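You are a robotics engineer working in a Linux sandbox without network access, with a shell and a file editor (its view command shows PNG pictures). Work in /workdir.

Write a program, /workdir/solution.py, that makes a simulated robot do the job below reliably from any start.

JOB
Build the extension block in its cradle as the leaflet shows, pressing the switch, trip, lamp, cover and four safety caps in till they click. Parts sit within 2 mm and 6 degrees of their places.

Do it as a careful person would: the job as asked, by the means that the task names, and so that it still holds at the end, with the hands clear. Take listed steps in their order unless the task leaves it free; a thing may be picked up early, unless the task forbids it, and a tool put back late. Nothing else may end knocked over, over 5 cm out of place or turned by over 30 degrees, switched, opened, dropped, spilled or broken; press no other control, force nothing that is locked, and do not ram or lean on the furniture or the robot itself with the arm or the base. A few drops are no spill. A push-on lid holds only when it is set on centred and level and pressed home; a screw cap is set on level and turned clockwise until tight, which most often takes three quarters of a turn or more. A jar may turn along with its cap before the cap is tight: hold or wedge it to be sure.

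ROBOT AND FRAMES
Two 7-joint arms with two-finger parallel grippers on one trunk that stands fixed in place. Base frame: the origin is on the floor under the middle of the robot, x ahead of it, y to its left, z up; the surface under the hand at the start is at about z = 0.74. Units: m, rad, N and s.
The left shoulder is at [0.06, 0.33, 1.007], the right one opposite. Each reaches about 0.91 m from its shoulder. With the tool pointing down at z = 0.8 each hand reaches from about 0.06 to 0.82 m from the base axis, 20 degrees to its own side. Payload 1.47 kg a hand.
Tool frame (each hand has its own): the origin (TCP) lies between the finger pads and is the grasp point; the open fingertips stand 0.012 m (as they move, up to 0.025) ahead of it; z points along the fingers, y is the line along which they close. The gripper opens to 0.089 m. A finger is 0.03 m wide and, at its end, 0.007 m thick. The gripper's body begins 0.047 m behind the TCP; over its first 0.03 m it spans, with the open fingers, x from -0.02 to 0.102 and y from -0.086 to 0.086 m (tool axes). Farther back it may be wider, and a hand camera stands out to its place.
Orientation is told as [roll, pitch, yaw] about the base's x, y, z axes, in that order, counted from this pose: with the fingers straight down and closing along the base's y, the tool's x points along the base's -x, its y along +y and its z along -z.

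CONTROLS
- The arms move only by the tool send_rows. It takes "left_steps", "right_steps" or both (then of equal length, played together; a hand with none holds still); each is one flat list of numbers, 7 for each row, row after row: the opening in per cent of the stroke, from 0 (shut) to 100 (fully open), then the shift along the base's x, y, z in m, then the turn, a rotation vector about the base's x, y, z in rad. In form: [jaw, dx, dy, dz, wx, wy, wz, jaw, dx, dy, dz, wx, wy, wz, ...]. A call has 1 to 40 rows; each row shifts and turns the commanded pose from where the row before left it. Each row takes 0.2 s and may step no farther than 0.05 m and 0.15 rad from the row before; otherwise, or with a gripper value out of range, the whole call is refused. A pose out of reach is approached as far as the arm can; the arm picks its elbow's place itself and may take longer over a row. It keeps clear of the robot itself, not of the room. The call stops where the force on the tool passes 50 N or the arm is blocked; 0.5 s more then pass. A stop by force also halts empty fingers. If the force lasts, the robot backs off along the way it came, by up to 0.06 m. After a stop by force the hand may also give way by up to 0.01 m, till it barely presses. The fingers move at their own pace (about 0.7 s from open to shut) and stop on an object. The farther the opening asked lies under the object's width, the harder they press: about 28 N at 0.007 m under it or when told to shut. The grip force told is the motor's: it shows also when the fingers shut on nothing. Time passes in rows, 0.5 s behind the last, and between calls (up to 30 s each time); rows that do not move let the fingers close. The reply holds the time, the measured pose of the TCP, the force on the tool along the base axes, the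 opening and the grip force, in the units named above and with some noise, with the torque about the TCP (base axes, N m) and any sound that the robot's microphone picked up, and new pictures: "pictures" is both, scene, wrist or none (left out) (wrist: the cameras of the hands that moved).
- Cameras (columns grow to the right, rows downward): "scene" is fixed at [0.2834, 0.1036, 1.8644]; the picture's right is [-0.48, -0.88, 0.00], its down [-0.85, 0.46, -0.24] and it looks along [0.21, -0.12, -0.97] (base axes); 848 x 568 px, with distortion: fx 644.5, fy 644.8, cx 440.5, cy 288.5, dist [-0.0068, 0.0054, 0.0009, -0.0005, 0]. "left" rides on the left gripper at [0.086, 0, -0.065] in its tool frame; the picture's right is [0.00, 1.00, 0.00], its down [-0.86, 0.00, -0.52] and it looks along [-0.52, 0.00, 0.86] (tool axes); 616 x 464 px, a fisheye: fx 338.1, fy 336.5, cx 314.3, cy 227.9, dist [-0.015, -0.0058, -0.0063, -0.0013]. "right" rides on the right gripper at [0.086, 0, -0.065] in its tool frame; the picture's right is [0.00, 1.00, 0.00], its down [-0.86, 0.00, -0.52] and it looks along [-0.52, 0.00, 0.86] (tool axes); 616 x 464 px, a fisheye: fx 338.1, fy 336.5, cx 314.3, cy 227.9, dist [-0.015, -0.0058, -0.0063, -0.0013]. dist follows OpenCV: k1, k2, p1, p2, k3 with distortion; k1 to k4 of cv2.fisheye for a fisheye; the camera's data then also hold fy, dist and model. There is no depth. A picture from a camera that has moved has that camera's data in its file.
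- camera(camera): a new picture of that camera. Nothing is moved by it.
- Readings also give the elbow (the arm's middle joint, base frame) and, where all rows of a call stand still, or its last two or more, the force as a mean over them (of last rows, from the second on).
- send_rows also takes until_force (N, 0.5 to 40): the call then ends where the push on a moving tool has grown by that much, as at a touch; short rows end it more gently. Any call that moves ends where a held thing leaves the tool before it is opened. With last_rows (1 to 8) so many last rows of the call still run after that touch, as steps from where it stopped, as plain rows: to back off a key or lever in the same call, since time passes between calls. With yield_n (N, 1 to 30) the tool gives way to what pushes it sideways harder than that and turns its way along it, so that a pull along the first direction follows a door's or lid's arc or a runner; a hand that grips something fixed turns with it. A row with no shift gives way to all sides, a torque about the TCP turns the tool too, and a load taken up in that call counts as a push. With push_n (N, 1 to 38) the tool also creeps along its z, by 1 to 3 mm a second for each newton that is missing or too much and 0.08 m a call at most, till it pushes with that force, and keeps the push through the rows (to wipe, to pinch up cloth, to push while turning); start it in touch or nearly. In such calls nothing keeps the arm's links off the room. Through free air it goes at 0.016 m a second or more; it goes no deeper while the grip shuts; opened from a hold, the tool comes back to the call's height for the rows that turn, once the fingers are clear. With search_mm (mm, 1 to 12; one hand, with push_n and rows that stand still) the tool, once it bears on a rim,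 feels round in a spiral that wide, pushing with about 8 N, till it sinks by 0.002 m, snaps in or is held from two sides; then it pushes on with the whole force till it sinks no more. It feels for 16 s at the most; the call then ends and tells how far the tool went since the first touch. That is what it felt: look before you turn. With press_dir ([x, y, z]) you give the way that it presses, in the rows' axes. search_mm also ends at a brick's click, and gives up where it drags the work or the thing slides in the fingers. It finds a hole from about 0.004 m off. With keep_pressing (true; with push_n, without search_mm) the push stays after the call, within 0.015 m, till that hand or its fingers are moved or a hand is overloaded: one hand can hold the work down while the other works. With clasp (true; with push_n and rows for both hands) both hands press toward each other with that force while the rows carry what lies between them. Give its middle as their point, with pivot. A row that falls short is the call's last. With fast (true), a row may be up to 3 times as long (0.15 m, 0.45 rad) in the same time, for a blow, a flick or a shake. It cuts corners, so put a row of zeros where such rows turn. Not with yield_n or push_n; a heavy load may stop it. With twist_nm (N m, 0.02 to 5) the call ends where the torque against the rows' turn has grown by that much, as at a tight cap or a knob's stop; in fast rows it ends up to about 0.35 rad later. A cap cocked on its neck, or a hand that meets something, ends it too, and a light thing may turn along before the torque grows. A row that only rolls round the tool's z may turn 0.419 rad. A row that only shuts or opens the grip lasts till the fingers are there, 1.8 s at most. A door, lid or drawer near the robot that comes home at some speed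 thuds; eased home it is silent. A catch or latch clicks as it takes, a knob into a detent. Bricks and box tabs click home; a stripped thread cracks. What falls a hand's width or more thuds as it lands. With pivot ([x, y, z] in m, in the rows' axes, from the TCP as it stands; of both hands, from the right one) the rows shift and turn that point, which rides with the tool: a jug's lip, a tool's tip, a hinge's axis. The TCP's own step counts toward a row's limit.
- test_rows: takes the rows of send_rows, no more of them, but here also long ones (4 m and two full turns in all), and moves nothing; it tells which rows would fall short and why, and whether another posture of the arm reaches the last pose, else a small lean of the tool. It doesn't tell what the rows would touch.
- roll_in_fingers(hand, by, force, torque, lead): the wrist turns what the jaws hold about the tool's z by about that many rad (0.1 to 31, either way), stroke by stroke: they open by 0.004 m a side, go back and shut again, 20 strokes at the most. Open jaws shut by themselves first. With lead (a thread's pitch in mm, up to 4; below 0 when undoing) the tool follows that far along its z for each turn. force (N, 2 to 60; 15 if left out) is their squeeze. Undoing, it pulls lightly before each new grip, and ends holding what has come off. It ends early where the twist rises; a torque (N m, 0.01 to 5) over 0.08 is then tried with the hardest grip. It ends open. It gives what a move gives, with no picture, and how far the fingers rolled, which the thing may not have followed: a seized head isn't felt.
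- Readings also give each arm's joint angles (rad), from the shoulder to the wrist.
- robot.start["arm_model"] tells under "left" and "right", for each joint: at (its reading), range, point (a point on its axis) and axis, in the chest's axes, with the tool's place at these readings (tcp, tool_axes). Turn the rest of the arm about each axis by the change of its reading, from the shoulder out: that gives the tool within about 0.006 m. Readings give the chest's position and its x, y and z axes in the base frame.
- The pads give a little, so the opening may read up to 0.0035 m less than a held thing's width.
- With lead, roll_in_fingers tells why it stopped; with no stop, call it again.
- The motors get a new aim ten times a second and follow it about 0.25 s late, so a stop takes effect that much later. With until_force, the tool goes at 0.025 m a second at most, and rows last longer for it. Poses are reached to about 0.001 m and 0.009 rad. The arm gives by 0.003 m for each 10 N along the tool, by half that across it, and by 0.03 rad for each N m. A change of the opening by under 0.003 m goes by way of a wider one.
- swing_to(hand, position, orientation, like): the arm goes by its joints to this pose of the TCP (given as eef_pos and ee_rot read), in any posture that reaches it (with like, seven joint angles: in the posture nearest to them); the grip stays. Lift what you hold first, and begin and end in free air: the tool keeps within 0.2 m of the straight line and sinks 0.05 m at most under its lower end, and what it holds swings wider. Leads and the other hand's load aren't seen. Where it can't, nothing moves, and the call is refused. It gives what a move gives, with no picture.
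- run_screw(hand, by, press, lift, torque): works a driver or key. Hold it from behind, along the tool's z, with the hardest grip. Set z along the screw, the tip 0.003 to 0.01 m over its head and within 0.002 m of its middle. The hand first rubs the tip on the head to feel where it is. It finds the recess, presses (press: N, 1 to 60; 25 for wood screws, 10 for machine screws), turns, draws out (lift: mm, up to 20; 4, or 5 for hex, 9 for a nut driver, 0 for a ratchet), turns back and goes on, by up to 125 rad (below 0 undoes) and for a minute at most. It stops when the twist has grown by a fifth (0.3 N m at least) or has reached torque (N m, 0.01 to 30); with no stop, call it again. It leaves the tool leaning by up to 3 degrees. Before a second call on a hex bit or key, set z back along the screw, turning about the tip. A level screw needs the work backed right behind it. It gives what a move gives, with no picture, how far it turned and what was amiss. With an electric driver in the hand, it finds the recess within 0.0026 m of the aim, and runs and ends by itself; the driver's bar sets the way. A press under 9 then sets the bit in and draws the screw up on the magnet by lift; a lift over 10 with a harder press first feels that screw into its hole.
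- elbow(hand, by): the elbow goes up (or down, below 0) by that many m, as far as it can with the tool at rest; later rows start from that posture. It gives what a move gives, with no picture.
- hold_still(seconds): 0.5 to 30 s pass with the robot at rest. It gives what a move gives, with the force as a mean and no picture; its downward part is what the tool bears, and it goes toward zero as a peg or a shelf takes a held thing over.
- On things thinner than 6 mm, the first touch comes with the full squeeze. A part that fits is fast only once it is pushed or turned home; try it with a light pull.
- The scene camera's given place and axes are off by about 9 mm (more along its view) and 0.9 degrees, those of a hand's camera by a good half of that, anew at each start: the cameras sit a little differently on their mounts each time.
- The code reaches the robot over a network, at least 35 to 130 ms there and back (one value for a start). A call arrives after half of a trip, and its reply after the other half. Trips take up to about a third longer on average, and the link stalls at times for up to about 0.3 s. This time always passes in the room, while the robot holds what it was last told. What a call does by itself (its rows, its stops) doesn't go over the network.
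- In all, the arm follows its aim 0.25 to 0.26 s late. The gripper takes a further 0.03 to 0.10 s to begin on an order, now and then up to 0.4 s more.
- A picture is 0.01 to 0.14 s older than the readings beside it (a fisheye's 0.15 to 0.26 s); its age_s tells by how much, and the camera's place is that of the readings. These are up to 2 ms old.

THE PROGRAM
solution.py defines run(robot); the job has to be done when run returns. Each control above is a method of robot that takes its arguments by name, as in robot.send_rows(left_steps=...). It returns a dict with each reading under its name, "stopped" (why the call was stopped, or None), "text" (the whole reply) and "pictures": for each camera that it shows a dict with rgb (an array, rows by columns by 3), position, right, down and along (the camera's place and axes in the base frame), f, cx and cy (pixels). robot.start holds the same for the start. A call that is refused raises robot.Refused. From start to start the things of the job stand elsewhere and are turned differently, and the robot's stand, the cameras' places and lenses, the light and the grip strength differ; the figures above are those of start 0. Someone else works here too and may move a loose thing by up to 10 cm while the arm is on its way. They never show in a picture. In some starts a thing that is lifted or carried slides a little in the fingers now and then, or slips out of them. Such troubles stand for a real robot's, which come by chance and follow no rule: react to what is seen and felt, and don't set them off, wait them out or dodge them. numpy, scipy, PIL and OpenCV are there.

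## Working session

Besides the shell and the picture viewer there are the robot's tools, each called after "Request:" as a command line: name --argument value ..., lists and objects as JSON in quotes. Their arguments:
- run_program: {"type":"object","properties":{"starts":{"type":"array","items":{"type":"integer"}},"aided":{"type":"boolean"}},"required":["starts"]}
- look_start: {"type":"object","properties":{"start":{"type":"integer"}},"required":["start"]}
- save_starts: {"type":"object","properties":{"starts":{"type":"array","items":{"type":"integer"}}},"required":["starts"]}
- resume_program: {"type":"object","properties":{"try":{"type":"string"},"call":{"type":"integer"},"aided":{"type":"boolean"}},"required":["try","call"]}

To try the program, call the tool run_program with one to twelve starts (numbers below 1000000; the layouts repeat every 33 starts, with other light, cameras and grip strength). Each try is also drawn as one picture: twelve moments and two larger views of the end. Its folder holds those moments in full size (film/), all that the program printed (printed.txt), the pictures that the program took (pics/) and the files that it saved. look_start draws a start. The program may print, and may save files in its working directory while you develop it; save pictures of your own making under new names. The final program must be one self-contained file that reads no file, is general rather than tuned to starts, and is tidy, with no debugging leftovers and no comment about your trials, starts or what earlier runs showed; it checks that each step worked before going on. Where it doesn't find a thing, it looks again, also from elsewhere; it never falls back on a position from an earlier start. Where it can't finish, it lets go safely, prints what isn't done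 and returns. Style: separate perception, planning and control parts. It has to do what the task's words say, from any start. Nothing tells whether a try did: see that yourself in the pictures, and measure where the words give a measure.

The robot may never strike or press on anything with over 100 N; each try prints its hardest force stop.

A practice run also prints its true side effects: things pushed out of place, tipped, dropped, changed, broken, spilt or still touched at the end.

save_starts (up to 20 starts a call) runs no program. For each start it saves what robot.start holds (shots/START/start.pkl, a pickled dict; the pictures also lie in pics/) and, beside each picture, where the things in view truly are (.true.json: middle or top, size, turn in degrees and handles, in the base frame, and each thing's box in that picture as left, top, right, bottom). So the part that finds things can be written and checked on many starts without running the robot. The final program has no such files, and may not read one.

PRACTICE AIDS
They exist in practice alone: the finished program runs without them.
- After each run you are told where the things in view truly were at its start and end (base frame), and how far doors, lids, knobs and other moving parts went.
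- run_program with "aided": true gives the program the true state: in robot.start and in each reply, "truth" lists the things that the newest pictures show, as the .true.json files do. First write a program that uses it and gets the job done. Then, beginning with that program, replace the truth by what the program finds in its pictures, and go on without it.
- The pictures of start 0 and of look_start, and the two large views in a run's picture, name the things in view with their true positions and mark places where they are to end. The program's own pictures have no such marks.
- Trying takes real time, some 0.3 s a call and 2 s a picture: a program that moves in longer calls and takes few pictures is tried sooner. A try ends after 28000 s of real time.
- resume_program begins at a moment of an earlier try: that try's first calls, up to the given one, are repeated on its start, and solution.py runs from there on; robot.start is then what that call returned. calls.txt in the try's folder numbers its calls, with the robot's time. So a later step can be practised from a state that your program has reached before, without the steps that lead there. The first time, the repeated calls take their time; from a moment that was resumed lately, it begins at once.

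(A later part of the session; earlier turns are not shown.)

```bash
cd /workdir && cat src/65_plans.py src/55_bench.py
```

```text
# ======================================================================================
# Planning: how a part gets from where it lies to its seat
# ======================================================================================

Stance = collections.namedtuple("Stance", "hand pose tool width")
Stance.__doc__ = "Which hand holds a part, the poses of the part and of the tool, and the width between the pads."
Plan = collections.namedtuple("Plan", "cost pick handover place seats")

DRAG_COST, REGRASP_COST, HANDOVER_COST, SAME_REST_COST = 1, 4, 5, 15
DRAG_SHARE, LONGEST_DRAG = 0.8, 0.26  # a dragged part follows the fingertips by this share of their way
DRAG_STEPS = np.outer(BOTH, (0, 4, 8, 12, 16, 20, 25, 35, 50, 80, 120, 170, 230, 300, 370, 440)).ravel()[1:] * MM
DRAG_SHIFTS = np.array(list(itertools.product(DRAG_STEPS, repeat=2)))
FINGERTIPS = Grasps([(pose @ pose_of(TOOL_DOWN @ turn(pitch * Y)) @ pose_of(position=(aside, 0, -fingertip_lead(0))),
                      0, abs(aside) / 0.01)
                     for pose in turned_copies(np.eye(4), 12) for s in BOTH
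                     for pitch, aside in ((0, 0), (0, 0.01 * s), (0.3 * s, 0.0146 * s), (0.6 * s, 0.0146 * s))])
MEETING_PLACE = np.array([0.44, 0, 0.87])
WITHDRAWAL, PRESS_GAP = 0.11, 0.005


def resembles(tools, other):
    """Which tool poses differ little from another."""
    near = norm(tools[..., :3, 3] - other[:3, 3]) < 0.025
    return near & (np.sum(tools[..., :3, :3] * other[:3, :3], axis=(-1, -2)) > 2.85)


class Station:
    """Where a part is taken up or set down: what that costs for each hand, pose of the part, and grasp."""

    def __init__(self, planner, relief, grasps, poses, easy_tilt, extra=0.0):
        self.arms, self.grasps, self.poses = planner.arms, grasps, np.array(poses)
        tilts = np.arccos(np.clip(-self.poses[:, 2, :3] @ grasps.poses[:, :3, 2].T, -1, 1))
        self.pose_of, self.grasp_of = np.nonzero(tilts < min(1.1, 2.2 * easy_tilt))
        self.tools = self.poses[self.pose_of] @ grasps.poses[self.grasp_of]
        self.efforts = ((tilts / easy_tilt) ** 2 + extra)[self.pose_of, self.grasp_of]
        self.costs = self.efforts + [arm.strain(self.tools) for arm in self.arms]
        near = np.isfinite(self.costs).any(axis=0)
        self.costs[:, near] += relief.crowding(self.tools[near], grasps.widths[self.grasp_of[near]])
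        for hand, tool in planner.failures:
            self.costs[hand, resembles(self.tools, tool)] += 2

    def by_grasp(self):
        """The least cost for each hand and grasp."""
        least = np.full((len(self.arms), len(self.grasps.widths)), np.inf)
        for hand, costs in enumerate(self.costs):
            np.minimum.at(least[hand], self.grasp_of, costs)
        return least

    def stance(self, hand, grasp):
        """The best stance with a grasp that the arm can really take; those that it cannot are struck out."""
        options = np.flatnonzero(self.grasp_of == grasp)
        best = options[np.argmin(self.costs[hand, options])]
        tool = self.tools[best]
        if np.isfinite(self.costs[hand, best]):
            if self.arms[hand].reaches(tool, backed(tool, STANDOFF), shifted(tool, 0.08 * Z)):
                return Stance(hand, self.poses[self.pose_of[best]], tool, self.grasps.widths[grasp])
            self.costs[hand, resembles(self.tools, tool)] = np.inf
        return None


def cheapest(stations, hands=(0, 1)):
    """The cheapest way for one hand to serve all the stations with one grasp: its cost and its stances."""
    for _ in range(60):
        totals = (stations[0].grasps.weakness + sum(station.by_grasp() for station in stations))[list(hands)]
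        hand, grasp = np.unravel_index(np.argmin(totals), totals.shape)
        if np.isinf(totals[hand, grasp]):
            break
        stances = [station.stance(hands[hand], grasp) for station in stations]
        if all(stances):
            return totals[hand, grasp], stances
    return np.inf, [None] * len(stations)


class Planner:
    """Chooses hands, grasps and the places in between."""

    def __init__(self, bench, arms):
        self.bench, self.arms = bench, arms
        self.failures = []

    def _source(self, kind, pose, relief):
        """A part that lies a little askew may be pinched as if it lay square. A blade on its side has to be;
        one that stands may also be pinched with a lean."""
        options, centre = [(twin, 0) for twin in pose @ kind.twins[:3 if kind.round else 1]], kind.centre(pose)
        for twin, _ in list(options):
            for axis in twin[:3, :3].T[np.abs(twin[2, :3]) < 0.75]:
                square = about(centre, shortest_turn(axis, unit(axis * (1, 1, 0)))) @ twin
                moved = norm(apply(square, kind.shape.corners) - apply(twin, kind.shape.corners)).max()
                if 0.3 * MM < moved < (0.007 if kind.slender else 0.0035):
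                    options.append((square, 0.5 + (moved / 0.004) ** 2))
        if kind.slender and abs(pose[2, 2]) < 0.5:
            options = [option for option in options if abs(option[0][2, 2]) < 0.05]
        elif kind.slender and abs(pose[2, 2]) > 0.9:
            options += [(about(centre, turn(lean * pose[:3, 0])) @ pose, 1.5) for lean in (-0.22, 0.22)]
        poses, extra = zip(*options)
        return Station(self, relief, grasps_of(kind), poses, 0.6, np.c_[list(extra)])

    def _mat(self, kind, rest, near, relief):
        spots = relief.free_spots(kind, rest, near)
        return Station(self, relief, grasps_of(kind), np.reshape(spots, (-1, 4, 4)), 0.6)

    def _direct(self, source, target, extra, seats):
        cost, (pick, place) = cheapest([source, target])
        return Plan(cost + extra, pick, None, place, seats)

    def _handed_over(self, source, target, extra, seats, bound):
        """The best plan under a bound in which one hand takes the part up and the other sets it down."""
        grasps, best = source.grasps, Plan(bound, None, None, None, seats)
        for giver, taker in ((0, 1), (1, 0)):
            costs = [grasps.weakness + station.by_grasp()[hand] for station, hand in ((source, giver), (target, taker))]
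            first, second = (np.argsort(cost)[:800] for cost in costs)
            totals = (costs[0][first, None] + costs[1][second] + extra + HANDOVER_COST).ravel()
            pairs = np.argsort(totals)[:min(np.sum(totals < best.cost), 150000)]
            pairs = np.array([first[pairs // len(second)], second[pairs % len(second)], pairs])
            apart = (pair for some in np.array_split(pairs, pairs.shape[1] // 2000 + 1, axis=1)
                     for pair in some.T[grasps.gaps(*some[:2]) > 0.003])
            for given, taken, pair in itertools.islice(apart, 300):
                pick, place = source.stance(giver, given), target.stance(taker, taken)
                handover = pick and place and self._meeting(pick, place)
                if handover:
                    best = Plan(totals[pair], pick, handover, place, seats)
                    break
        return best if best.pick else best._replace(cost=np.inf)

    def _meeting(self, pick, place):
        """Stances in the air for the two grasps: each hand on its own side, the taker's camera looking down."""
        grasps = np.array([inverse(stance.pose) @ stance.tool for stance in (pick, place)])
        wrists = backed(grasps, Arm.WRIST)[:, :3, 3]
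        level = shortest_turn(unit(wrists[0] - wrists[1]) * (place.hand - pick.hand), Y)
        middle = grasps[:, :3, 3].mean(axis=0)
        rotations = [turn(X * lean) @ turn(Y * roll) @ level
                     for lean in (0, -0.35, 0.35) for roll in np.arange(16) * np.pi / 8]
        poses = np.array([pose_of(rotation, MEETING_PLACE - rotation @ middle) for rotation in rotations])
        tools = poses[:, None] @ grasps
        costs = (tools[:, 1] @ NOMINAL_MOUNT)[:, 2, 2] + np.sum(np.square(1 + tools[:, :, 2, 2]), axis=1)
        costs += sum(self.arms[stance.hand].strain(tools[:, k]) for k, stance in enumerate((pick, place)))
        relief = self.bench.relief()
        lifts = np.max([relief.lift(tools[:, k], hand_cloud(STROKE)) for k in range(2)] + [0 * costs], axis=0)
        for best in np.argsort(costs + 10 * lifts)[:12]:
            pose = shifted(poses[best], lifts[best] * Z)
            stances = [Stance(stance.hand, pose, pose @ grasp, stance.width)
                       for stance, grasp in zip((pick, place), grasps)]
            if all(self.arms[s.hand].reaches(s.tool, backed(s.tool, WITHDRAWAL)) for s in stances):
                return stances
        return None

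    def seat(self, kind, seat, relief):
        grasps = grasps_of(kind)
        return Station(self, relief, grasps, self.bench.shell @ seat @ kind.twins, 0.38, grasps.weakness / 2)

    def plan(self, part, seat, without=()):
        """The best next move of a part: into its seat, or else to a place from where it gets there."""
        kind, relief = part.kind, self.bench.relief(but=[part, *without])
        source, target = self._source(kind, part.pose, relief), self.seat(kind, seat, relief)
        plans = [self._direct(source, target, 0, True)]
        if plans[0].cost > REGRASP_COST + 3:
            near = (self.bench.shell @ seat)[:2, 3] * (1, 0.5)
            upright = self._mat(kind, kind.rests[0], near, relief)
            extra = REGRASP_COST + cheapest([target])[0]
            plans.append(self._direct(source, upright, extra, False))
            plans.append(self._handed_over(source, target, 0, True, min(plan.cost for plan in plans)))
            plans.append(self._handed_over(source, upright, extra, False, min(plan.cost for plan in plans)))
            if min(plan.cost for plan in plans) > SAME_REST_COST + extra:
                as_it_lies = self._mat(kind, kind.nearest_rest(part.pose), near, relief)
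                plans.append(self._direct(source, as_it_lies, SAME_REST_COST + extra, False))
        best = min(plans, key=lambda plan: plan.cost)
        return best if np.isfinite(best.cost) else None

    def clearing(self, part):
        """A plan that takes a part out of the way, to the mat."""
        relief = self.bench.relief(but=[part])
        mat = self._mat(part.kind, part.kind.nearest_rest(part.pose), part.centre[:2], self.bench.relief())
        plan = self._direct(self._source(part.kind, part.pose, relief), mat, 0, False)
        return plan if plan.pick else None

    def _ease(self, kind, pose, shifts, relief):
        """What it would cost to take up a part that lies level, after each of some shifts."""
        bare = self._source(kind, pose, Relief(floor=apply(pose, kind.shape.corners)[:, 2].min()))
        weakness, widths = (values[bare.grasp_of] for values in (bare.grasps.weakness, bare.grasps.widths))
        costs = np.full(len(shifts), np.inf)
        for best in np.argsort(weakness + bare.costs.min(axis=0))[:40]:
            tools = shifted(np.repeat(bare.tools[[best]], len(shifts), axis=0), shifts)
            strain = np.min([arm.strain(tools) for arm in self.arms], axis=0)
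            crowding = relief.crowding(tools, np.full(len(tools), widths[best]))
            costs = np.minimum(costs, weakness[best] + bare.efforts[best] + strain + crowding)
        return costs

    def dragging(self, part):
        """Stances between which shut fingertips draw a low, hemmed-in part to where it is much easier to take up."""
        kind, relief, shell = part.kind, self.bench.relief(but=[part]), self.bench.shell
        rest, cloud = kind.nearest_rest(part.pose), apply(part.pose, kind.shape.cloud)
        here = self._source(kind, part.pose, relief)
        cost_here = min((here.grasps.weakness + here.by_grasp()).min(), 25)
        budget = cost_here - DRAG_COST - (kind.centre(rest)[2] / 0.0025) ** 2
        if budget < 2:
            return None
        ground = ground_level(shell, cloud).min()
        rest = shifted(rest, (*part.centre[:2], ground))
        shifts = relief.slides(kind.shape, part.pose, rest, DRAG_SHIFTS @ shell[:3, :2].T)
        shifts = shifts[ground_level(shell, part.centre + shifts) == ground]
        costs = self._ease(kind, rest, shifts, relief) + 8 * norm(shifts)
        top = pose_of(shell[:3, :3], cloud[np.argmax(cloud[:, 2] - 0.2 * norm(cloud[:, :2] - part.centre[:2]))])
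        for best in np.argsort(costs)[:min(10, np.sum(costs < budget))]:
            stroke = shifts[best] * min(1 / DRAG_SHARE, LONGEST_DRAG / norm(shifts[best]))
            way = [top, *line(top, shifted(top, stroke), 0.03)]
            cost, stances = cheapest([Station(self, relief, FINGERTIPS, [pose], 0.6) for pose in way])
            if costs[best] + cost / len(way) / 2 < budget:
                return stances[0], stances[-1]
        return None

    def release(self, hand, load, width):
        """A stance in which a hand can lay what it holds on the mat."""
        relief, kind = self.bench.relief(), load.kind
        rests = (kind.rests[:, None] @ kind.twins[::max(1, len(kind.twins) // 4)]).reshape(-1, 4, 4)
        hanging = pose_of(TOOL_DOWN) @ load.pose
        hanging = shifted(hanging, -np.r_[kind.centre(hanging)[:2], apply(hanging, kind.shape.corners)[:, 2].min()])
        options = [(shifted(spot, Z * drop), 2 - spot[2, 2] + 500 * drop + 10 * (rest is hanging))
                   for rest in (*rests, hanging) for spot in relief.free_spots(kind, rest, MEETING_PLACE[:2])
                   for drop in (0, 0.004)]
        poses, extra = [pose for pose, _ in options], [cost for _, cost in options]
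        grasp = Grasps([(inverse(load.pose), width, 0)])
        return cheapest([Station(self, relief, grasp, np.reshape(poses, (-1, 4, 4)), 0.6, np.c_[extra])], (hand,))[1][0]

    def pressing(self, point):
        """A stance in which shut fingers press straight down on a point of what is seated."""
        grasp = Grasps([(pose_of(TOOL_DOWN, fingertip_lead(0) * Z), 0, 0)])
        poses = shifted(turned_copies(pose_of(self.bench.shell[:3, :3]), 12), point + PRESS_GAP * Z)
        return cheapest([Station(self, self.bench.relief(), grasp, poses, 0.6)])[1][0]

    def spare(self, part, stance):
        """How much wider than a part the jaws should open as they come in."""
        spares = np.array([0.012, 0.008, LEAST_SPARE]).clip(0, STROKE - stance.width)
        crowding = self.bench.relief(but=[part]).crowding(np.array([stance.tool] * 3), np.full(3, stance.width), spares)
        return spares[np.argmin(crowding + (0, 0.4, 1.6))]


# ======================================================================================
# Planning: the bench as far as it is known, and where there is room on it
# ======================================================================================

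LEAST_SPARE = 0.004


class Bench:
    """All that has been found so far."""

    def __init__(self):
        self.shell = self.leaflet = None
        self.loose, self.seated, self.last_seen = [], [], {}
        self.clutter = np.empty((0, 3))

    def parts(self, but=()):
        """The bodies of the seated and the loose parts, but for some parts or seats."""
        skipped = set(map(id, but))
        return ([(kind.shape, self.shell @ seat) for kind, seat in self.seated if id(seat) not in skipped]
                + [part.body for part in self.loose if id(part) not in skipped])

    @property
    def covered(self):
        return any(kind is COVER_KIND for kind, _ in self.seated)

    def on_block(self):
        """The loose parts that lie in the shell or on it."""
        return [part for part in self.loose
                if SHELL_BULK.solids[0].covers(apply(inverse(self.shell) @ part.pose, part.kind.shape.corners)).any()]

    def seat(self, part, seat):
        self.loose.remove(part)
        self.seated.append((part.kind, seat))

    def unseat(self, kind, seat):
        self.seated = [entry for entry in self.seated if entry[1] is not seat]
        self.loose.append(Part(kind, self.shell @ seat))

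    def relief(self, but=(), also=()):
        fixtures = (BOARD, self.shell), (SHELL, self.shell), (LEAFLET, self.leaflet)
        return Relief([body for body in fixtures if body[1] is not None] + self.parts(but) + list(also), self.clutter)

    def lose(self, part):
        """A part no longer lies where it did."""
        self.loose.remove(part)
        self.last_seen[part.kind] = part.centre

    def missing(self):
        """The kinds of the parts whose places are not known."""
        known = [kind for kind, _ in self.seated] + [part.kind for part in self.loose]
        return [kind for kind in KINDS for _ in kind.seats[known.count(kind):]]


def jaw_clouds(cloud, openings, leads):
    """Points of both fingers or knuckles in the tool frame, for each of many openings."""
    one = cloud + np.stack([0 * openings, openings / 2, leads], axis=-1)[:, None]
    return np.concatenate([one, one * (-1, -1, 1)], axis=1).astype(np.float32)


def hand_cloud(opening, load=None):
    """Points all over a gripper and what it holds, in the tool frame."""
    bodies = gripper(np.eye(4), opening) + ([load.body] if load else [])
    return np.vstack([apply(pose, shape.cloud) for shape, pose in bodies])


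class Relief:
    """The height of the bench at every millimetre, with margins of several widths round all things."""

    def __init__(self, bodies=(), clutter=np.empty((0, 3)), floor=TABLE_TOP):
        self.heights = np.full(np.round(np.ptp(WORK_AREA, axis=0) / MM).astype(int), floor, np.float32)
        for shape, pose in bodies:
            for solid in shape.solids:
                self._add(solid, pose)
        self.tight = self._grown(1, 0.7)
        np.maximum.at(self.heights, self.cells(clutter), clutter[:, 2])
        self.snug, self.roomy, self.wide = self._grown(3, 1.2), self._grown(6, 2), self._grown(8, 6)

    def cells(self, points):
        cells = ((points[..., :2] - np.float32(WORK_AREA[0])) / MM + 0.5).astype(np.int32)
        return tuple(cells[..., k].clip(0, self.heights.shape[k] - 1) for k in range(2))

    def _add(self, solid, pose):
        rows, columns = self.cells(apply(pose, solid.corners))
        window = np.s_[rows.min():rows.max() + 1, columns.min():columns.max() + 1]
        x, y = (low + cells * MM for low, cells in zip(WORK_AREA[0], np.ogrid[window]))
        top, bottom = np.inf, -np.inf
        for a, b, c, d in solid.planes @ inverse(pose):
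            if c > -1e-7:
                top = np.minimum(top, -(a * x + b * y + d) / max(c, 1e-7))
            else:
                bottom = np.maximum(bottom, -(a * x + b * y + d) / c)
        self.heights[window] = np.maximum(self.heights[window], np.where(top >= bottom, top, 0))

    def _grown(self, aside, above):
        return cv2.dilate(self.heights, np.ones((2 * aside + 1, 2 * aside + 1), np.uint8)) + np.float32(above * MM)

    def _depths(self, tools, clouds, *layers):
        """How far the clouds at each pose reach down into each layer."""
        points = apply_all(tools.astype(np.float32), clouds.astype(np.float32))
        cells = self.cells(points)
        return [(layer[cells] - points[..., 2]).max(axis=1) for layer in layers]

    def lift(self, tools, cloud, aside=25, above=15):
        """How much higher each pose has to be for a cloud to pass well clear of everything."""
        return self._depths(tools, cloud, self._grown(aside, above))[0]

    def crowding(self, tools, widths, spare=LEAST_SPARE):
        """How tight the room is at each pose for jaws that open so much wider; infinite where they would touch."""
        costs = np.zeros(len(tools))
        openings = widths + spare
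        leads = np.maximum(fingertip_lead(widths), fingertip_lead(openings))
        for finger, knuckle, palm in ((FINGER_BULK.corners, KNUCKLE.corners, PALM.corners),
                                      (FINGER_BULK.cloud, KNUCKLE.cloud, PALM.cloud)):
            free = np.flatnonzero(np.isfinite(costs))
            for some in np.array_split(free, len(free) * len(finger) // 50000 + 1):
                fingers, knuckles = (jaw_clouds(cloud, openings[some], leads[some]) for cloud in (finger, knuckle))
                tight, snug, roomy = self._depths(tools[some], fingers, self.tight, self.snug, self.roomy)
                grazing, near = self._depths(tools[some], knuckles, self.snug, self.wide)
                body, = self._depths(tools[some], palm, self.wide)
                tightness = 4 * tight.clip(0) / MM + 1.5 * (snug > 0) + 0.7 * (roomy > 0) + 0.4 * near.clip(0) / MM
                costs[some] = np.where(np.max([tight - MM, grazing, body], axis=0) > 0, np.inf, tightness)
        return costs

    def slides(self, shape, start, end, shifts):
        """Those of the shifts for which a thing has a free way from its pose, and room in the pose in which it ends."""
        core = shape.middle + (shape.cloud[::4] - shape.middle) * (1 - 0.003 / shape.size)
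        for pose, share in [(end, 1), *((start, share) for share in np.linspace(0.04, 0.96, 24))]:
            poses = shifted(np.repeat(pose[None], len(shifts), axis=0), share * shifts)
            shifts = shifts[self._depths(poses, core, self.heights)[0] < 0.002]
        return shifts

    def free_spots(self, kind, rest, near):
        """For each of a dozen headings, the roomiest pose on the mat near a point."""
        room = MM * cv2.distanceTransform((self.heights < TABLE_TOP + MM).astype(np.uint8), cv2.DIST_L2, 3)
        places = np.mgrid[0.34:0.5:0.015, -0.3:0.3:0.015, TABLE_TOP:1].reshape(3, -1).T
        spots = []
        for pose in turned_copies(rest, 12):
            rooms = room[self.cells(apply(pose, kind.shape.cloud[::5]) + places[:, None])].min(axis=1)
            best = np.argmax(np.minimum(rooms, 0.06) - 0.15 * norm(places[:, :2] - near) - (rooms < 0.012))
            if rooms[best] >= 0.012:
                spots.append(shifted(pose, places[best]))
        return spots
```

```bash
cd /workdir && cat src/25_kinds.py src/50_arm.py; ls dev
```

```text
# ======================================================================================
# The parts of the job, in the leaflet's order, and where they belong in the shell
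# ======================================================================================


class Kind:
    """One sort of part: its shape, the ways in which it can lie, and its seats."""

    DIRECTIONS = unit(np.array([p for p in itertools.product(range(-4, 5), repeat=3) if np.abs(p).max() == 4], float))
    INSIDE, AROUND = 96, 24

    def __init__(self, name, shape, seats=(), tips=(), symmetry=2, detail=None, clicks=False, press_at=(0,)):
        self.name, self.shape, self.detail, self.clicks = name, shape, detail, clicks
        self.press_points = np.array([(x * MM, 0, shape.high[2]) for x in press_at])
        self.seats = [pose_of(position=np.array(seat) * MM) for seat in seats]
        self.round, self.slender = symmetry > 2, shape.size[0] > 8 * shape.size[1:].max()
        self.twins = np.array([about(shape.middle, turn(Z * 2 * np.pi * k / symmetry)) for k in range(symmetry)])
        self.lookalikes = [about(shape.middle, rotation) for rotation in Rotation.create_group("O").as_matrix()
                           if (np.abs(np.abs(rotation) @ shape.size / shape.size - 1) < 0.25).all()]
        self.rests = np.array([self._rest(np.radians([*tip, 0])) for tip in ((0, 0), *tips)])

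    def _rest(self, tip):
        """The part on the level z = 0, tipped about like that, with its middle over the origin."""
        faces = ConvexHull(self.shape.corners).equations
        face = faces[np.argmin(faces[:, :3] @ turn(tip)[2])]
        rotation = shortest_turn(turn(tip) @ face[:3], -Z) @ turn(tip)
        return pose_of(rotation, [*(-rotation @ self.shape.middle)[:2], -face[3]])

    def aspects(self):
        """For each of many directions: points over what is seen and round it, their colours, and the area."""
        return [np.array(column) for column in zip(*map(self._aspect, self.DIRECTIONS))]

    def _aspect(self, direction):
        shape = self.shape
        seen = np.flatnonzero(shape.skin_normals @ direction > 0.01)
        seen = seen[~shape.crosses(direction, shape.skin_points[seen] + 0.05 * MM * shape.skin_normals[seen])]
        seen = seen[np.argsort(shape.skin_colours[seen] + 0.618 * seen % 1)]
        sums = np.cumsum(shape.skin_areas[seen] * (shape.skin_normals[seen] @ direction))
        seen = seen[np.searchsorted(sums, (np.arange(self.INSIDE) + 0.5) / self.INSIDE * sums[-1])]
        axes = np.array([perpendicular(direction), np.cross(direction, perpendicular(direction))])
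        hull = shape.corners[ConvexHull(shape.corners @ axes.T).vertices]
        sides = np.roll(hull, -1, axis=0) - hull
        ends = np.cumsum(norm(sides @ axes.T))
        places = (np.arange(self.AROUND) + 0.5) / self.AROUND * ends[-1]
        side = np.searchsorted(ends, places)
        around = hull[side] + sides[side] * (1 - (ends[side] - places) / norm(sides[side] @ axes.T))[:, None]
        around += 0.004 * unit(np.cross(sides[side], direction))
        return (np.vstack([shape.skin_points[seen], around]).astype(np.float32),
                np.r_[shape.skin_colours[seen], np.full(self.AROUND, shape.solids[0].colour)], sums[-1])

    def centre(self, pose):
        return apply(pose, self.shape.middle)

    def nearest_rest(self, pose):
        """The part lying over the origin in the way that is nearest to a pose."""
        rests = (self.rests[:, None] @ self.twins).reshape(-1, 4, 4)
        rest = rests[np.argmax(rests[:, 2, :3] @ pose[2, :3])]
        rotation = shortest_turn(pose[:3, :3] @ rest[2, :3], Z) @ pose[:3, :3]
        return pose_of(rotation, self.centre(rest) - rotation @ self.shape.middle)

    def overlaps(self, pose, other):
        local = apply(inverse(pose), self.centre(other)) - self.shape.middle
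        return (np.abs(local) < self.shape.size / 2 + 0.005).all()

    def nearest_twin(self, pose, goal):
        """Of the poses that cannot be told from the given one, the nearest to a goal."""
        twins = pose @ self.twins
        return twins[np.argmax(np.sum(twins[:, :3, :3] * goal[:3, :3], axis=(1, 2)))]

    def offset(self, pose, goal):
        """Distance and angle between two poses of the part, its symmetry allowed for."""
        likeness = (np.sum(self.nearest_twin(pose, goal)[:3, :3] * goal[:3, :3]) - 1) / 2
        angle = np.arccos(np.clip(pose[:3, 2] @ goal[:3, 2] if self.round else likeness, -1, 1))
        return norm(self.centre(pose) - self.centre(goal)), angle


class Part:
    """A part at a pose."""

    def __init__(self, kind, pose):
        self.kind, self.pose = kind, pose

    @property
    def body(self):
        return self.kind.shape, self.pose

    @property
    def centre(self):
        return self.kind.centre(self.pose)


SHELL_KIND = Kind("shell", SHELL_BULK)
LEAFLET_KIND = Kind("leaflet", LEAFLET_FOOT, symmetry=1)
COVER_KIND = Kind("cover", COVER, [(0, 0, 15)], ((90, 0), (-90, 0), (180, 0)),
                  symmetry=1, clicks=True, press_at=(-115, 122))
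ANY_SIDE = ((90, 0), (0, 90), (180, 0))
KINDS = [
    Kind("contact rail", RAIL, [(38, 9.5 * s, FLOOR) for s in BOTH], ((80, 0), (180, 0))),
    Kind("terminal block", TERMINAL, [(-113, 0, FLOOR)], ANY_SIDE),
    Kind("cord entry", ENTRY, [(-130.75, 0, 3.8)], ANY_SIDE, detail=ENTRY_DETAIL),
    Kind("switch", SWITCH, [(-87, 0, FLOOR)], ANY_SIDE, clicks=True),
    Kind("trip", TRIP, [(-57, -11, FLOOR)], ANY_SIDE[:2], clicks=True),
    Kind("lamp", LAMP, [(-57, 14, FLOOR)], ((0, 90),), symmetry=12, clicks=True),
    Kind("outlet insert", INSERT, [(x, 0, FLOOR) for x in OUTLETS], ((90, 0), (0, 55), (180, 0))),
    COVER_KIND,
    Kind("safety cap", CAP, [(x, 0, 21.5) for x in OUTLETS], ((0, 39), (0, 132), (102, 0), (180, 0)), clicks=True),
]


# ======================================================================================
# Planning: what an arm can reach
# ======================================================================================

TOOL_DOWN = np.diag([-1.0, 1.0, -1.0])


class Arm:
    """Kinematics of one arm, from the model that the robot gives at the start."""

    EASY_POSTURE = np.array([0, 0.3, 0, 1.8, 0, 1.2, 0])
    STRETCHED_ELBOW = 0.45
    WRIST, REACH = 0.247, 0.725

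    def __init__(self, start, side):
        model = start["arm_model"][side]
        chest = pose_of(np.transpose(start["chest axes"]), start["chest position"])
        self.readings = np.array(model["at"])
        self.points = apply(chest, np.array(model["point"]))
        self.axes = unit(np.array(model["axis"])) @ chest[:3, :3].T
        self.tool = tool_pose(start, side)
        self.limits = np.array(model["range"])
        self.limits[3, 0] = self.STRETCHED_ELBOW
        self.shoulder = self.points[0]
        self.outward = np.sign(self.shoulder[1])

    def forward(self, joints):
        """The tool's pose, and a point on each joint's axis with that axis."""
        rotation, shift = np.eye(3), np.zeros(3)
        points, axes = np.empty((7, 3)), np.empty((7, 3))
        for k, change in enumerate(joints - self.readings):
            points[k], axes[k] = rotation @ self.points[k] + shift, rotation @ self.axes[k]
            rotation = rotation @ turn(self.axes[k] * change)
            shift = points[k] - rotation @ self.points[k]
        return pose_of(rotation, shift) @ self.tool, points, axes

    def posture(self, pose, near=None, margin=0.1):
        """Joint angles that reach a pose with room to spare (from `near` without a detour), or None."""
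        wrist = pose[:3, 3] - self.WRIST * pose[:3, 2] - self.shoulder
        if not 0.1 < norm(wrist) < self.REACH:
            return None
        joints = self._first_guess(pose, wrist) if near is None else near.copy()
        pull = np.array([0, 0, 1.0, 0, 0.4, 0, 0]) if near is None else np.zeros(7)
        for count in range(40):
            tool, points, axes = self.forward(joints)
            miss = step_between(tool, pose) * (1, 1, 1, 0.25, 0.25, 0.25)
            if norm(miss) < 2e-4 and (count > 8 or near is not None):
                break
            slopes = np.vstack([np.cross(axes, tool[:3, 3] - points).T, 0.25 * axes.T])
            solver = slopes.T @ np.linalg.inv(slopes @ slopes.T + 1e-4 * np.eye(6))
            excess = joints - np.clip(joints, self.limits[:, 0] + 0.45, self.limits[:, 1] - 0.45)
            wish = -(0.5 * pull * joints + excess) * (count < 10 and near is None)
            change = solver @ (miss - slopes @ wish) + wish
            joints += change * min(1.0, 0.4 / np.abs(change).max())
            if near is None:
                joints[6] = (joints[6] + np.pi) % (2 * np.pi) - np.pi
        else:
            return None
        inside = (joints > self.limits[:, 0] + margin) & (joints < self.limits[:, 1] - margin)
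        return joints if inside.all() else None

    def _first_guess(self, pose, wrist):
        joints = self.EASY_POSTURE.copy()
        joints[0] = np.arctan2(wrist[1], wrist[0]) * self.axes[0, 2]
        tool, _, axes = self.forward(joints)
        aligned = pose_of(shortest_turn(tool[:3, 2], pose[:3, 2]) @ tool[:3, :3])
        joints[6] = turn_between(aligned, pose) @ pose[:3, 2] * np.sign(axes[6] @ tool[:3, 2])
        return joints

    def strain(self, tools):
        """A guess at how hard each pose is: a stretched arm, or the last joint near its stop."""
        wrists = tools[..., :3, 3] - self.WRIST * tools[..., :3, 2] - self.shoulder
        reach = norm(wrists)
        facing = np.einsum("...j,...jk->...k", wrists * (1, 1, 0), tools[..., :3, :2])
        from_stop = np.abs(np.arctan2(facing[..., 1], -facing[..., 0]))
        costs = (np.maximum(reach - 0.67, 0) / 0.04) ** 2 + 2 * np.maximum(1 - from_stop / 0.5, 0)
        return np.where(reach < self.REACH - 0.008, costs, np.inf)

    def reaches(self, tool, *others):
        """Whether the arm takes a pose with its wrist well bent, and goes on from there to each of the others."""
        joints = self.posture(tool, margin=0.15)
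        return joints is not None and abs(joints[5]) > 0.25 \
            and all(self.posture(other, near=joints) is not None for other in others)

    def attitudes(self, start, joints, goal, posture):
        """A function that blends one attitude into another the way round that the last joint can go."""
        roll = Z * (posture[6] - joints[6]) * np.sign(self.axes[6] @ self.tool[:3, 2])
        rest = turn_between(start, goal @ pose_of(turn(-roll)))
        return lambda share: turn(share * rest) @ start[:3, :3] @ turn(share * roll), norm(rest + start[:3, :3] @ roll)


def tool_pose(reply, side):
    attitude = Rotation.from_euler("xyz", reply[f"{side}_ee_rot"]).as_matrix()
    return pose_of(attitude @ TOOL_DOWN, reply[f"{side}_eef_pos"])


def attitude(yaw, pitch=0.0):
    """Tool attitude; at yaw 0 the camera is on the robot's side, and a pitch above 0 raises it."""
    return turn(yaw * Z) @ turn(pitch * Y) @ TOOL_DOWN


a1.py
a10.py
a11.py
a12.py
a2.py
a3.py
a4.py
a5.py
a6.py
a7.py
a8.py
a9.py
b1.py
b2.py
ba.py
bad.py
bad2.py
c1.py
c10.py
c11.py
c2.py
c9.py
cal.pkl
cal0.py
cal2.pkl
cal3.pkl
chk.py
cl.py
col.pkl
col1.py
col2.py
col3.py
col4.py
colA.npy
core.py
d0.py
d1.py
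d2.py
d3.py
d4.py
d5.py
d6.py
d7.py
dimfit.py
drop.py
e1.py
e10.py
e11.py
e12.py
e13.py
e14.py
e15.py
e16.py
e17.py
e18.py
e19.py
e2.py
e20.py
e21.py
e22.py
e3.py
e4.py
e5.py
e6.py
e7.py
e8.py
e9.py
ed.py
elib.py
entry_exp.py
fin.py
fin2.py
final_candidate_1.py
final_candidate_2.py
geo.py
h5.py
h6.py
i1.py
i2.py
i3.py
k1.py
k2.py
k3.py
lint.py
logs.py
m1.py
m2.py
ortho0.py
ortho1.py
p0.py
p1.py
p2.py
p3.py
p4.py
p5.py
p6.py
p7.py
p8.py
p9.py
r1.py
r2.py
r3.py
r4.py
r5.py
r6.py
resume.py
s1.py
sb.sh
t1.py
t2.py
t3.py
t4.py
t5.py
t6.py
t7.py
trace.py
x_acc.py
x_drift.py
x_flat.py
x_flip.py
x_post.py
x_start.txt
x_stuck.py
x_swing.py
xlib.py
z1.py
zp.py
```

```bash
cd /workdir && cat src/80_fitter.py src/75_scout.py
```

```text
# ======================================================================================
# Control: taking parts up, handing them over, and putting them in
# ======================================================================================

GIVE = 0.0005  # metres that the aim has to go on for each newton of push
PROBES = [0, *(0.0012 * way for way in (X, -X, Y, -Y)), *(0.0015 * (s * X + t * Y) for s in BOTH for t in BOTH)]


class Fitter:
    """Carries out plans."""

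    def __init__(self, hands, bench, planner, mover, scout):
        self.hands, self.bench, self.planner, self.mover, self.scout = hands, bench, planner, mover, scout
        self.link = hands[0].link
        self.meddled = False  # whether a part has been over the block and did not end in its seat

    def carry_out(self, part, plan, finder):
        """Moves a part as planned. Tells whether a click was heard as it went in."""
        hand, place = self.hands[plan.place.hand], inverse(self.bench.shell) @ plan.place.pose
        self._pick(part, plan.pick, finder)
        if plan.handover:
            self._hand_over(*plan.handover)
        self.meddled, clicks = plan.seats, self.link.clicks
        if not plan.seats:
            self._lower(hand, self._hover(hand, place))
        elif not any(self._insert(hand, self._hover(hand, place), probes) for probes in (PROBES[:5], PROBES)):
            self._fail(hand, plan.place.tool, f"the {part.kind.name} did not go into its seat")
        self._let_go(hand, part)
        self.meddled = False
        return self.link.clicks > clicks

    def _fail(self, hand, tool, reason):
        self.planner.failures.append((hand.index, tool))
        raise Setback(reason)

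    def _pick(self, part, stance, finder):
        hand = self.hands[stance.hand]
        self.mover.travel(hand, backed(stance.tool, STANDOFF), stance.width + self.planner.spare(part, stance))
        correction = self.scout.recheck(part, hand, finder)
        step, across = step_between(stance.tool, correction @ stance.tool), stance.tool[:3, 0]
        step[3:] -= across * (step[3:] @ across)  # the pads square up a sideways lean by themselves
        self._seize(hand, part.kind, stance, nudged(stance.tool, step))
        self.bench.lose(part)

    def _seize(self, hand, kind, stance, tool):
        """Comes in along the fingers, feels for the ground under a flat part, shuts, and checks the width held."""
        opening, standoff = hand.jaw, backed(tool, STANDOFF)
        arrived = hand.follow([*line(hand.aim, standoff, 0.005), *line(standoff, tool, 0.005)], until_force=5)
        if arrived and not hand.touching and hand.off(tool) > PLAY:
            hand.glide(tool, until_force=5)
        if hand.off(tool) < 0.003:
            if apply(tool, hand_cloud(stance.width))[:, 2].min() < ground_level(self.bench.shell, tool[:3, 3]) + 0.003:
                hand.glide(shifted(hand.aim, -0.005 * Z), 0.001, until_force=2.5)
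            hand.set_jaw(0)
            if hand.opening > SHUT and abs(hand.opening - stance.width) < 0.0032:
                miss = apply(inverse(hand.pose), tool[:3, 3])
                hand.load = Part(kind, shifted(inverse(stance.tool) @ stance.pose, miss * (1, 0, 1)))
                return
            hand.set_jaw(opening)
        hand.glide(standoff, 0.01)
        self._fail(hand, tool, f"the fingers did not get hold of the {kind.name}")

    def _hand_over(self, giving, taking):
        giver, taker = self.hands[giving.hand], self.hands[taking.hand]
        self.mover.travel(giver, giving.tool)
        self.mover.travel(taker, backed(taking.tool, WITHDRAWAL), taking.width + 2 * LEAST_SPARE, alone=False)
        try:
            taker.glide(backed(taking.tool, STANDOFF))
            self.scout.check_load(giver, taker)
            grasp = inverse(taking.pose) @ taking.tool
            pair = Grasps([(inverse(giver.load.pose), giving.width, 0), (grasp, taking.width, 0)])
            if pair.gaps([0], [1])[0] < 0.001:
                raise Setback(f"the {giver.load.kind.name} has slid too far to be handed over")
            self._seize(taker, giver.load.kind, taking, giver.pose @ giver.load.pose @ grasp)
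            giver.load = None
            giver.set_jaw(giving.width + 2 * LEAST_SPARE)
        finally:
            empty = taker if giver.load else giver
            empty.glide(backed(empty.aim, WITHDRAWAL), 0.02)
            self.mover.park(empty)

    def _hover(self, hand, place):
        """Brings a part over a place in the shell's frame and trues it up. Gives the tool's pose for that place."""
        relief, tool = self.bench.relief(), self.bench.shell @ place @ inverse(hand.load.pose)
        lift = max(0.022, relief.lift(tool[None], hand_cloud(hand.opening, hand.load), aside=8, above=8)[0])
        if norm(hand.aim[:3, 3] - tool[:3, 3]) > lift:
            self.mover.travel(hand, shifted(tool, lift * Z))
        else:
            hand.glide(shifted(tool, lift * Z), 0.01)
        slid = self.scout.check_load(hand)
        tool = self.bench.shell @ place @ inverse(hand.load.pose)
        if slid and np.isinf(self.bench.relief().crowding(tool[None], np.array([hand.opening]))[0]):
            raise Setback(f"the {hand.load.kind.name} has slid too far in the fingers")
        hand.glide(shifted(tool, lift * Z), 0.005)
        return tool

    def _sink(self, hand, tool, force, step):
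        """Goes straight down until it pushes with about that force. Gives the height left to the tool's goal."""
        bottom = min(tool[2, 3], hand.aim[2, 3]) - force * GIVE
        hand.glide(shifted(hand.aim, Z * (bottom - hand.aim[2, 3])), step, until_force=force)
        return hand.pose[2, 3] - tool[2, 3]

    def _lower(self, hand, tool, slack=0.005):
        if self._sink(hand, tool, 3, 0.004) > slack:
            self._fail(hand, tool, f"something is in the way of the {hand.load.kind.name}")

    def _insert(self, hand, tool, probes):
        """Pushes a part home; where it catches, it is lifted and tried a little aside. Tells whether it went in."""
        kind, clicks = hand.load.kind, self.link.clicks
        for probe in probes:
            if probe is not PROBES[0]:
                lifted = shifted(hand.aim, 0.004 * Z)
                hand.follow([lifted, shifted(tool, probe + Z * (lifted[2, 3] - tool[2, 3]))])
            if self._sink(hand, tool, 5, 0.004) < 0.003 or self._sink(hand, tool, 10, 0.002) < 0.003:
                for force in (8, 14, 19) if kind.clicks else (8,):
                    if force == 8 or self.link.clicks == clicks:
                        hand.glide(shifted(hand.aim, Z * (hand.pose[2, 3] - force * GIVE - hand.aim[2, 3])), 0.002)
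            if hand.pose[2, 3] - tool[2, 3] < 0.002 or self.link.clicks > clicks:
                return True
        hand.glide(shifted(hand.aim, Z * max(0.004, tool[2, 3] + 0.018 - hand.aim[2, 3])), 0.01)
        return False

    def _let_go(self, hand, part):
        """Takes the push off, opens a little and draws back."""
        hand.glide(hand.pose, 0.01)
        part.pose, hand.load = hand.pose @ hand.load.pose, None
        self.bench.loose.append(part)
        hand.set_jaw(hand.opening + LEAST_SPARE)
        hand.glide(backed(hand.aim, STANDOFF), 0.012)

    def press(self, kind, seat):
        """Presses with shut fingers on a part that lies in its seat. Tells whether that made a click."""
        clicks = self.link.clicks
        for point in apply(self.bench.shell @ seat, kind.press_points):
            stance = self.planner.pressing(point)
            if stance:
                hand, tool = self.hands[stance.hand], shifted(stance.tool, -PRESS_GAP * Z)
                self.mover.travel(hand, shifted(tool, 0.015 * Z), 0)
                self._sink(hand, tool, 16 if kind.clicks else 6, 0.002)
                hand.glide(shifted(tool, 0.03 * Z), 0.01)
        return self.link.clicks > clicks

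    def drag(self, part, start, end):
        """Presses lightly on a part with shut fingers and draws it along."""
        hand, shift = self.hands[start.hand], end.tool[:3, 3] - start.tool[:3, 3]
        self.planner.failures.append((hand.index, start.tool))
        self.mover.travel(hand, shifted(start.tool, 0.02 * Z), 0)
        if self._sink(hand, shifted(start.tool, -0.002 * Z), 3, 0.002) < 0.004:
            hand.glide(shifted(hand.aim, shift), 0.004, push_n=4, press_dir=[0, 0, -1])
            part.pose = shifted(part.pose, DRAG_SHARE * shift)
        hand.aim = shifted(hand.aim, Z * (hand.pose[2, 3] - hand.aim[2, 3]))
        hand.glide(shifted(hand.aim, 0.03 * Z), 0.01)

    def empty_hands(self):
        """Lays down on the mat whatever a hand still holds, even if it has slid and touches the mat early."""
        for hand in self.hands:
            if hand.load and hand.opening < SHUT:
                self.bench.last_seen[hand.load.kind] = np.r_[hand.pose[:2, 3], TABLE_TOP]
                hand.load = None
            if hand.load:
                stance = self.planner.release(hand.index, hand.load, hand.opening)
                if stance is None:
                    raise Setback(f"there is no place to lay down the {hand.load.kind.name}")
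                self._lower(hand, self._hover(hand, inverse(self.bench.shell) @ stance.pose), slack=0.015)
                self._let_go(hand, Part(hand.load.kind, stance.pose))

    def put_down(self, hand):
        """The last resort: lowers what a hand holds until it touches what is under it, and lets go there."""
        if hand.load:
            self._sink(hand, pose_of(position=TABLE_TOP * Z), 3, 0.005)
            self._let_go(hand, Part(hand.load.kind, hand.pose))


# ======================================================================================
# Control: going to look
# ======================================================================================

# The point looked at (y outward), the tool's pitch and the camera's distance.
SURVEY_LOOKS = ((0.48, 0.35, 0.45, 0.26), (0.73, 0.35, 0.05, 0.28), (0.73, 0.11, 0.05, 0.28), (0.48, 0.11, 0.45, 0.26))
# The tool's yaw and pitch, the camera's distance, the jaws' opening, and how far along the shell it looks.
CALIBRATION_LOOKS = ((0, 0.45, 0.2, 0.089, 0.08), (0, -0.15, 0.16, 0.045, -0.07), (1.57, 0, 0.17, 0.02, 0.06),
                     (2.9, 0.3, 0.17, 0.066, -0.03), (4.5, 0.3, 0.19, 0.03, 0.04))
SEARCH_POINTS = [np.array([x, y, TABLE_TOP]) for x in (0.42, 0.62, 0.78) for y in (0, 0.22, -0.22, 0.44, -0.44)]
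FIRST_HEADING = 0.4  # the side from which things are looked at first
BLOCK_LEVELS = (0.015, 0.03)  # heights over the board at which a part can lie that has fallen on the block


class Scout:
    """Moves the cameras to where they are needed and keeps the picture of the bench up to date."""

    def __init__(self, hands, bench, mover):
        self.hands, self.bench, self.mover = hands, bench, mover
        self.heading = FIRST_HEADING
        self.letdowns = []  # where the part that is due was expected and not found

    def _look_from(self, hand, tools, jaw=STROKE):
        """The view from the first of some poses that the arm reaches, as a list of one or none."""
        for tool in tools:
            if hand.arm.posture(tool) is not None and self.mover.reach(hand, tool, jaw):
                return [hand.look()]
        return []

    def _look_at(self, point, distance, part=None):
        """Views of a point, or of a part there, from two sides, by the hand that is nearer or out already."""
        relief, screens = self.bench.relief(), self.bench.relief(but=[part]) if part else Relief()
        for hand in sorted(self.hands, key=lambda h: 0.12 * self.mover.parked(h) - h.arm.outward * point[1]):
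            tools = viewpoints(hand.arm, relief, screens, point, distance, self.heading)
            if tools:
                return [view for tool in tools for view in self._look_from(hand, [tool])]
        return []

    def _finder(self, views):
        return Finder([Evidence(view, self.bench.shell) for view in views], self.bench.shell)

    def survey(self):
        """Finds the shell, trues up both cameras on it, and then finds everything else."""
        bench, views, shells = self.bench, [], []
        for hand in self.hands:
            own = []
            for x, y, pitch, distance in SURVEY_LOOKS:
                point = np.array([x, y * hand.arm.outward, BOARD_TOP])
                yaw = np.arctan2(*(point - hand.arm.shoulder)[1::-1]) + self.heading * hand.arm.outward
                tools = [camera_pose(point, distance, attitude(yaw, lean)) for lean in (pitch, pitch - 0.25)]
                own += self._look_from(hand, tools)
            shells.append(self._calibrate(hand, shells[0] if shells else self._finder(own).find_shell()))
            bench.shell = nudged(shells[0], step_between(shells[0], shells[-1]) / 2)
            for view in own:
                view.set_mount(hand.mount)
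            views += own
        finder = self._finder(views)
        bench.leaflet = finder.find_leaflet()
        finder.blank([(LEAFLET, bench.leaflet)])
        bench.loose = finder.take_stock(bench.missing())
        bench.clutter = finder.clutter()

    def _calibrate(self, hand, shell):
        """Trues up a hand's camera; a look that is too far is aimed at the shell's nearer end or leans away."""
        views, outward = [], hand.arm.outward
        for yaw, pitch, distance, jaw, along in CALIBRATION_LOOKS:
            choices = itertools.product((pitch, pitch - 0.3 * np.cos(yaw)), (along, 0.12), (0, 0.3, -0.3))
            tools = [camera_pose(shell[:3, 3] + (0, y * outward, 0.008), distance,
                                 attitude(outward * yaw + aside, lean)) for lean, y, aside in choices]
            views += self._look_from(hand, tools, jaw)
        if len(views) < 3:
            raise Setback(f"the {hand.side} hand could not look the shell over")
        mount, shell, share = calibrate(views, shell)
        if share < 0.5:
            raise Setback("the shell was not made out")
        hand.mount = mount
        return shell

    def search(self, kind):
        """Looks for the lost parts of a kind: first where one was last, unless that has misled, then everywhere."""
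        def order(point):
            return sum(norm(point - place) < 0.2 for place in self.letdowns) // 2, norm(point - last)

        bench = self.bench
        last = bench.last_seen.get(kind, bench.shell[:3, 3])
        block = apply(bench.shell, SHELL_BULK.corners)[:, :2]
        for point in sorted([last, bench.shell[:3, 3], *SEARCH_POINTS], key=order):
            finder = self._finder(self._look_at(point, 0.22))
            finder.blank([(LEAFLET, bench.leaflet), *bench.parts()])
            areas = [(0, (point[:2] - 0.16, point[:2] + 0.16))]
            areas += [(height, (block.min(axis=0) - 0.01, block.max(axis=0) + 0.01)) for height in BLOCK_LEVELS]
            for height, area in areas if finder.sights else ():
                bench.loose += Finder(finder.sights, shifted(bench.shell, height * Z)).take_stock(bench.missing(), area)
                if kind not in bench.missing():
                    return
        self.heading += 1.3

    def inspect(self, part):
        """Finds the exact pose of a part and of its neighbours. Gives the finder for a last look."""
        bench = self.bench
        finder = self._finder(self._look_at(part.centre, 0.14 + 0.25 * part.kind.shape.size[0], part))
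        finder.blank([(LEAFLET, bench.leaflet)])
        for other in bench.loose:
            touching = (other.kind.shape.size[0] + part.kind.shape.size[0]) / 2
            if other is not part and norm(other.centre - part.centre) < 0.05 + touching:
                sighting = finder.fit(other.kind, other.pose)
                if sighting.trust > 1 and sighting.seen > 1500:
                    other.pose = finder.settle(sighting).pose
        finder.blank(bench.parts(but=[part]))
        sighting = finder.identify(part, 0.04) if finder.sights else None
        if sighting is None:
            bench.lose(part)
            self.letdowns.append(part.centre)
            raise Setback(f"the {part.kind.name} is not where it was")
        part.pose = sighting.pose
        return finder

    def recheck(self, part, hand, finder):
        """A last look from just above a part. Gives the small motion by which its pose was corrected."""
        kind, before, last = part.kind, part.pose, self._finder([hand.look()])
        last.blank([(LEAFLET, self.bench.leaflet), *self.bench.parts(but=[part])])
        finder = Finder(finder.sights + last.sights, finder.shell)
        part.pose = kind.nearest_twin(finder.confirm(finder.fit(kind, before, FINE)).pose, before)
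        distance, angle = kind.offset(part.pose, before)
        if distance > 0.004 or angle > 0.2 or last.fit(kind, part.pose, FINE).traced < 0.5:
            raise Setback(f"the {kind.name} does not lie as it seemed to")
        return part.pose @ inverse(before)

    def check_load(self, hand, helper=None):
        """Finds how a part lies in the fingers, and trues up the shell behind it. Tells whether the part has slid."""
        load, views = hand.load, [each.look() for each in (hand, helper) if each]
        finder, tool = self._finder(views), views[0].tool
        if helper:
            finder.sights[0].blank(jaws(views[1].tool, views[1].opening))
            finder.sights[1].blank(jaws(tool, views[0].opening))
        seen = inverse(tool) @ finder.find_held(load.kind, tool @ load.pose, tool).pose
        slid = norm(apply(seen, load.kind.shape.corners) - apply(load.pose, load.kind.shape.corners)).max() > 0.0025
        load.pose = nudged(load.pose, step_between(load.pose, seen) * (1 if slid else 0.5))
        if not helper:
            self._track(finder, [(load.kind.shape, tool @ load.pose)])
        return slid

    def _outside(self):
        """What shows of the block, with its place in the shell's frame."""
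        return (COVER, COVER_KIND.seats[0]) if self.bench.covered else (SHELL, np.eye(4))

    def _track(self, finder, also=()):
        """Trues up the shell's pose, since the board can slide. Tells whether the block was made out."""
        bench, (shape, place) = self.bench, self._outside()
        others = [body for body in bench.parts() if body[0] is not shape]
        pose, found, share = finder.follow(shape, bench.shell @ place, [*others, *also])
        if found < 100 or share < 0.48:
            return False
        step = step_between(bench.shell, pose @ inverse(place))
        bench.shell = nudged(bench.shell, step * (1 - 1 / (1 + found / 400 + (norm(step[:3]) / 0.0009) ** 4)))
        return True

    def _sits(self, finder, kind, seat):
        goal = self.bench.shell @ seat
        sighting = finder.find_seated(kind, goal, [(SHELL, self.bench.shell), *self.bench.parts(but=[seat])])
        distance, angle = kind.offset(sighting.pose, goal)
        return sighting.traced > 0.8 and distance < 0.002 and angle < 0.11

    def check_seat(self, kind, seat):
        """Whether a part is seen in its seat by the hand that has just left it, or else from two other sides."""
        views = [min(self.hands, key=self.mover.parked).look()]
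        for again in (False, True):
            if again:
                views = self._look_at(kind.centre(self.bench.shell @ seat), 0.15 + 0.25 * kind.shape.size[0])
            finder = self._finder(views)
            if views and self._track(finder) and self._sits(finder, kind, seat):
                return True
        return False

    def audit(self):
        """Looks the block over from end to end. Gives those of its unlatched parts that are not seen in their seats."""
        bench = self.bench
        ends = [apply(bench.shell, x * X + 0.02 * Z) for x in (-0.08, 0.05)]
        finder = self._finder([view for end in ends for view in self._look_at(end, 0.17)])
        if not (finder.sights and self._track(finder)):
            self._find_block()
            raise Setback("the block was not where it had been")
        return [(kind, seat) for kind, seat in bench.seated
                if not (bench.covered or kind.clicks or kind.slender or self._sits(finder, kind, seat))]

    def _find_block(self):
        """Looks for a block that has been moved a good way."""
        bench, (shape, place) = self.bench, self._outside()
        views, steps = self._look_at(bench.shell[:3, 3], 0.3), np.arange(-0.12, 0.13, 0.02)
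        finder = Finder([Evidence(view) for view in views], None)
        kind = COVER_KIND if bench.covered else SHELL_KIND
        pose = finder.find_upright(kind, bench.shell @ place, steps, steps, 4 * steps)
        if views and finder.follow(shape, pose, ())[2] > 0.35:
            bench.shell = finder.follow(shape, pose, ())[0] @ inverse(place)
```

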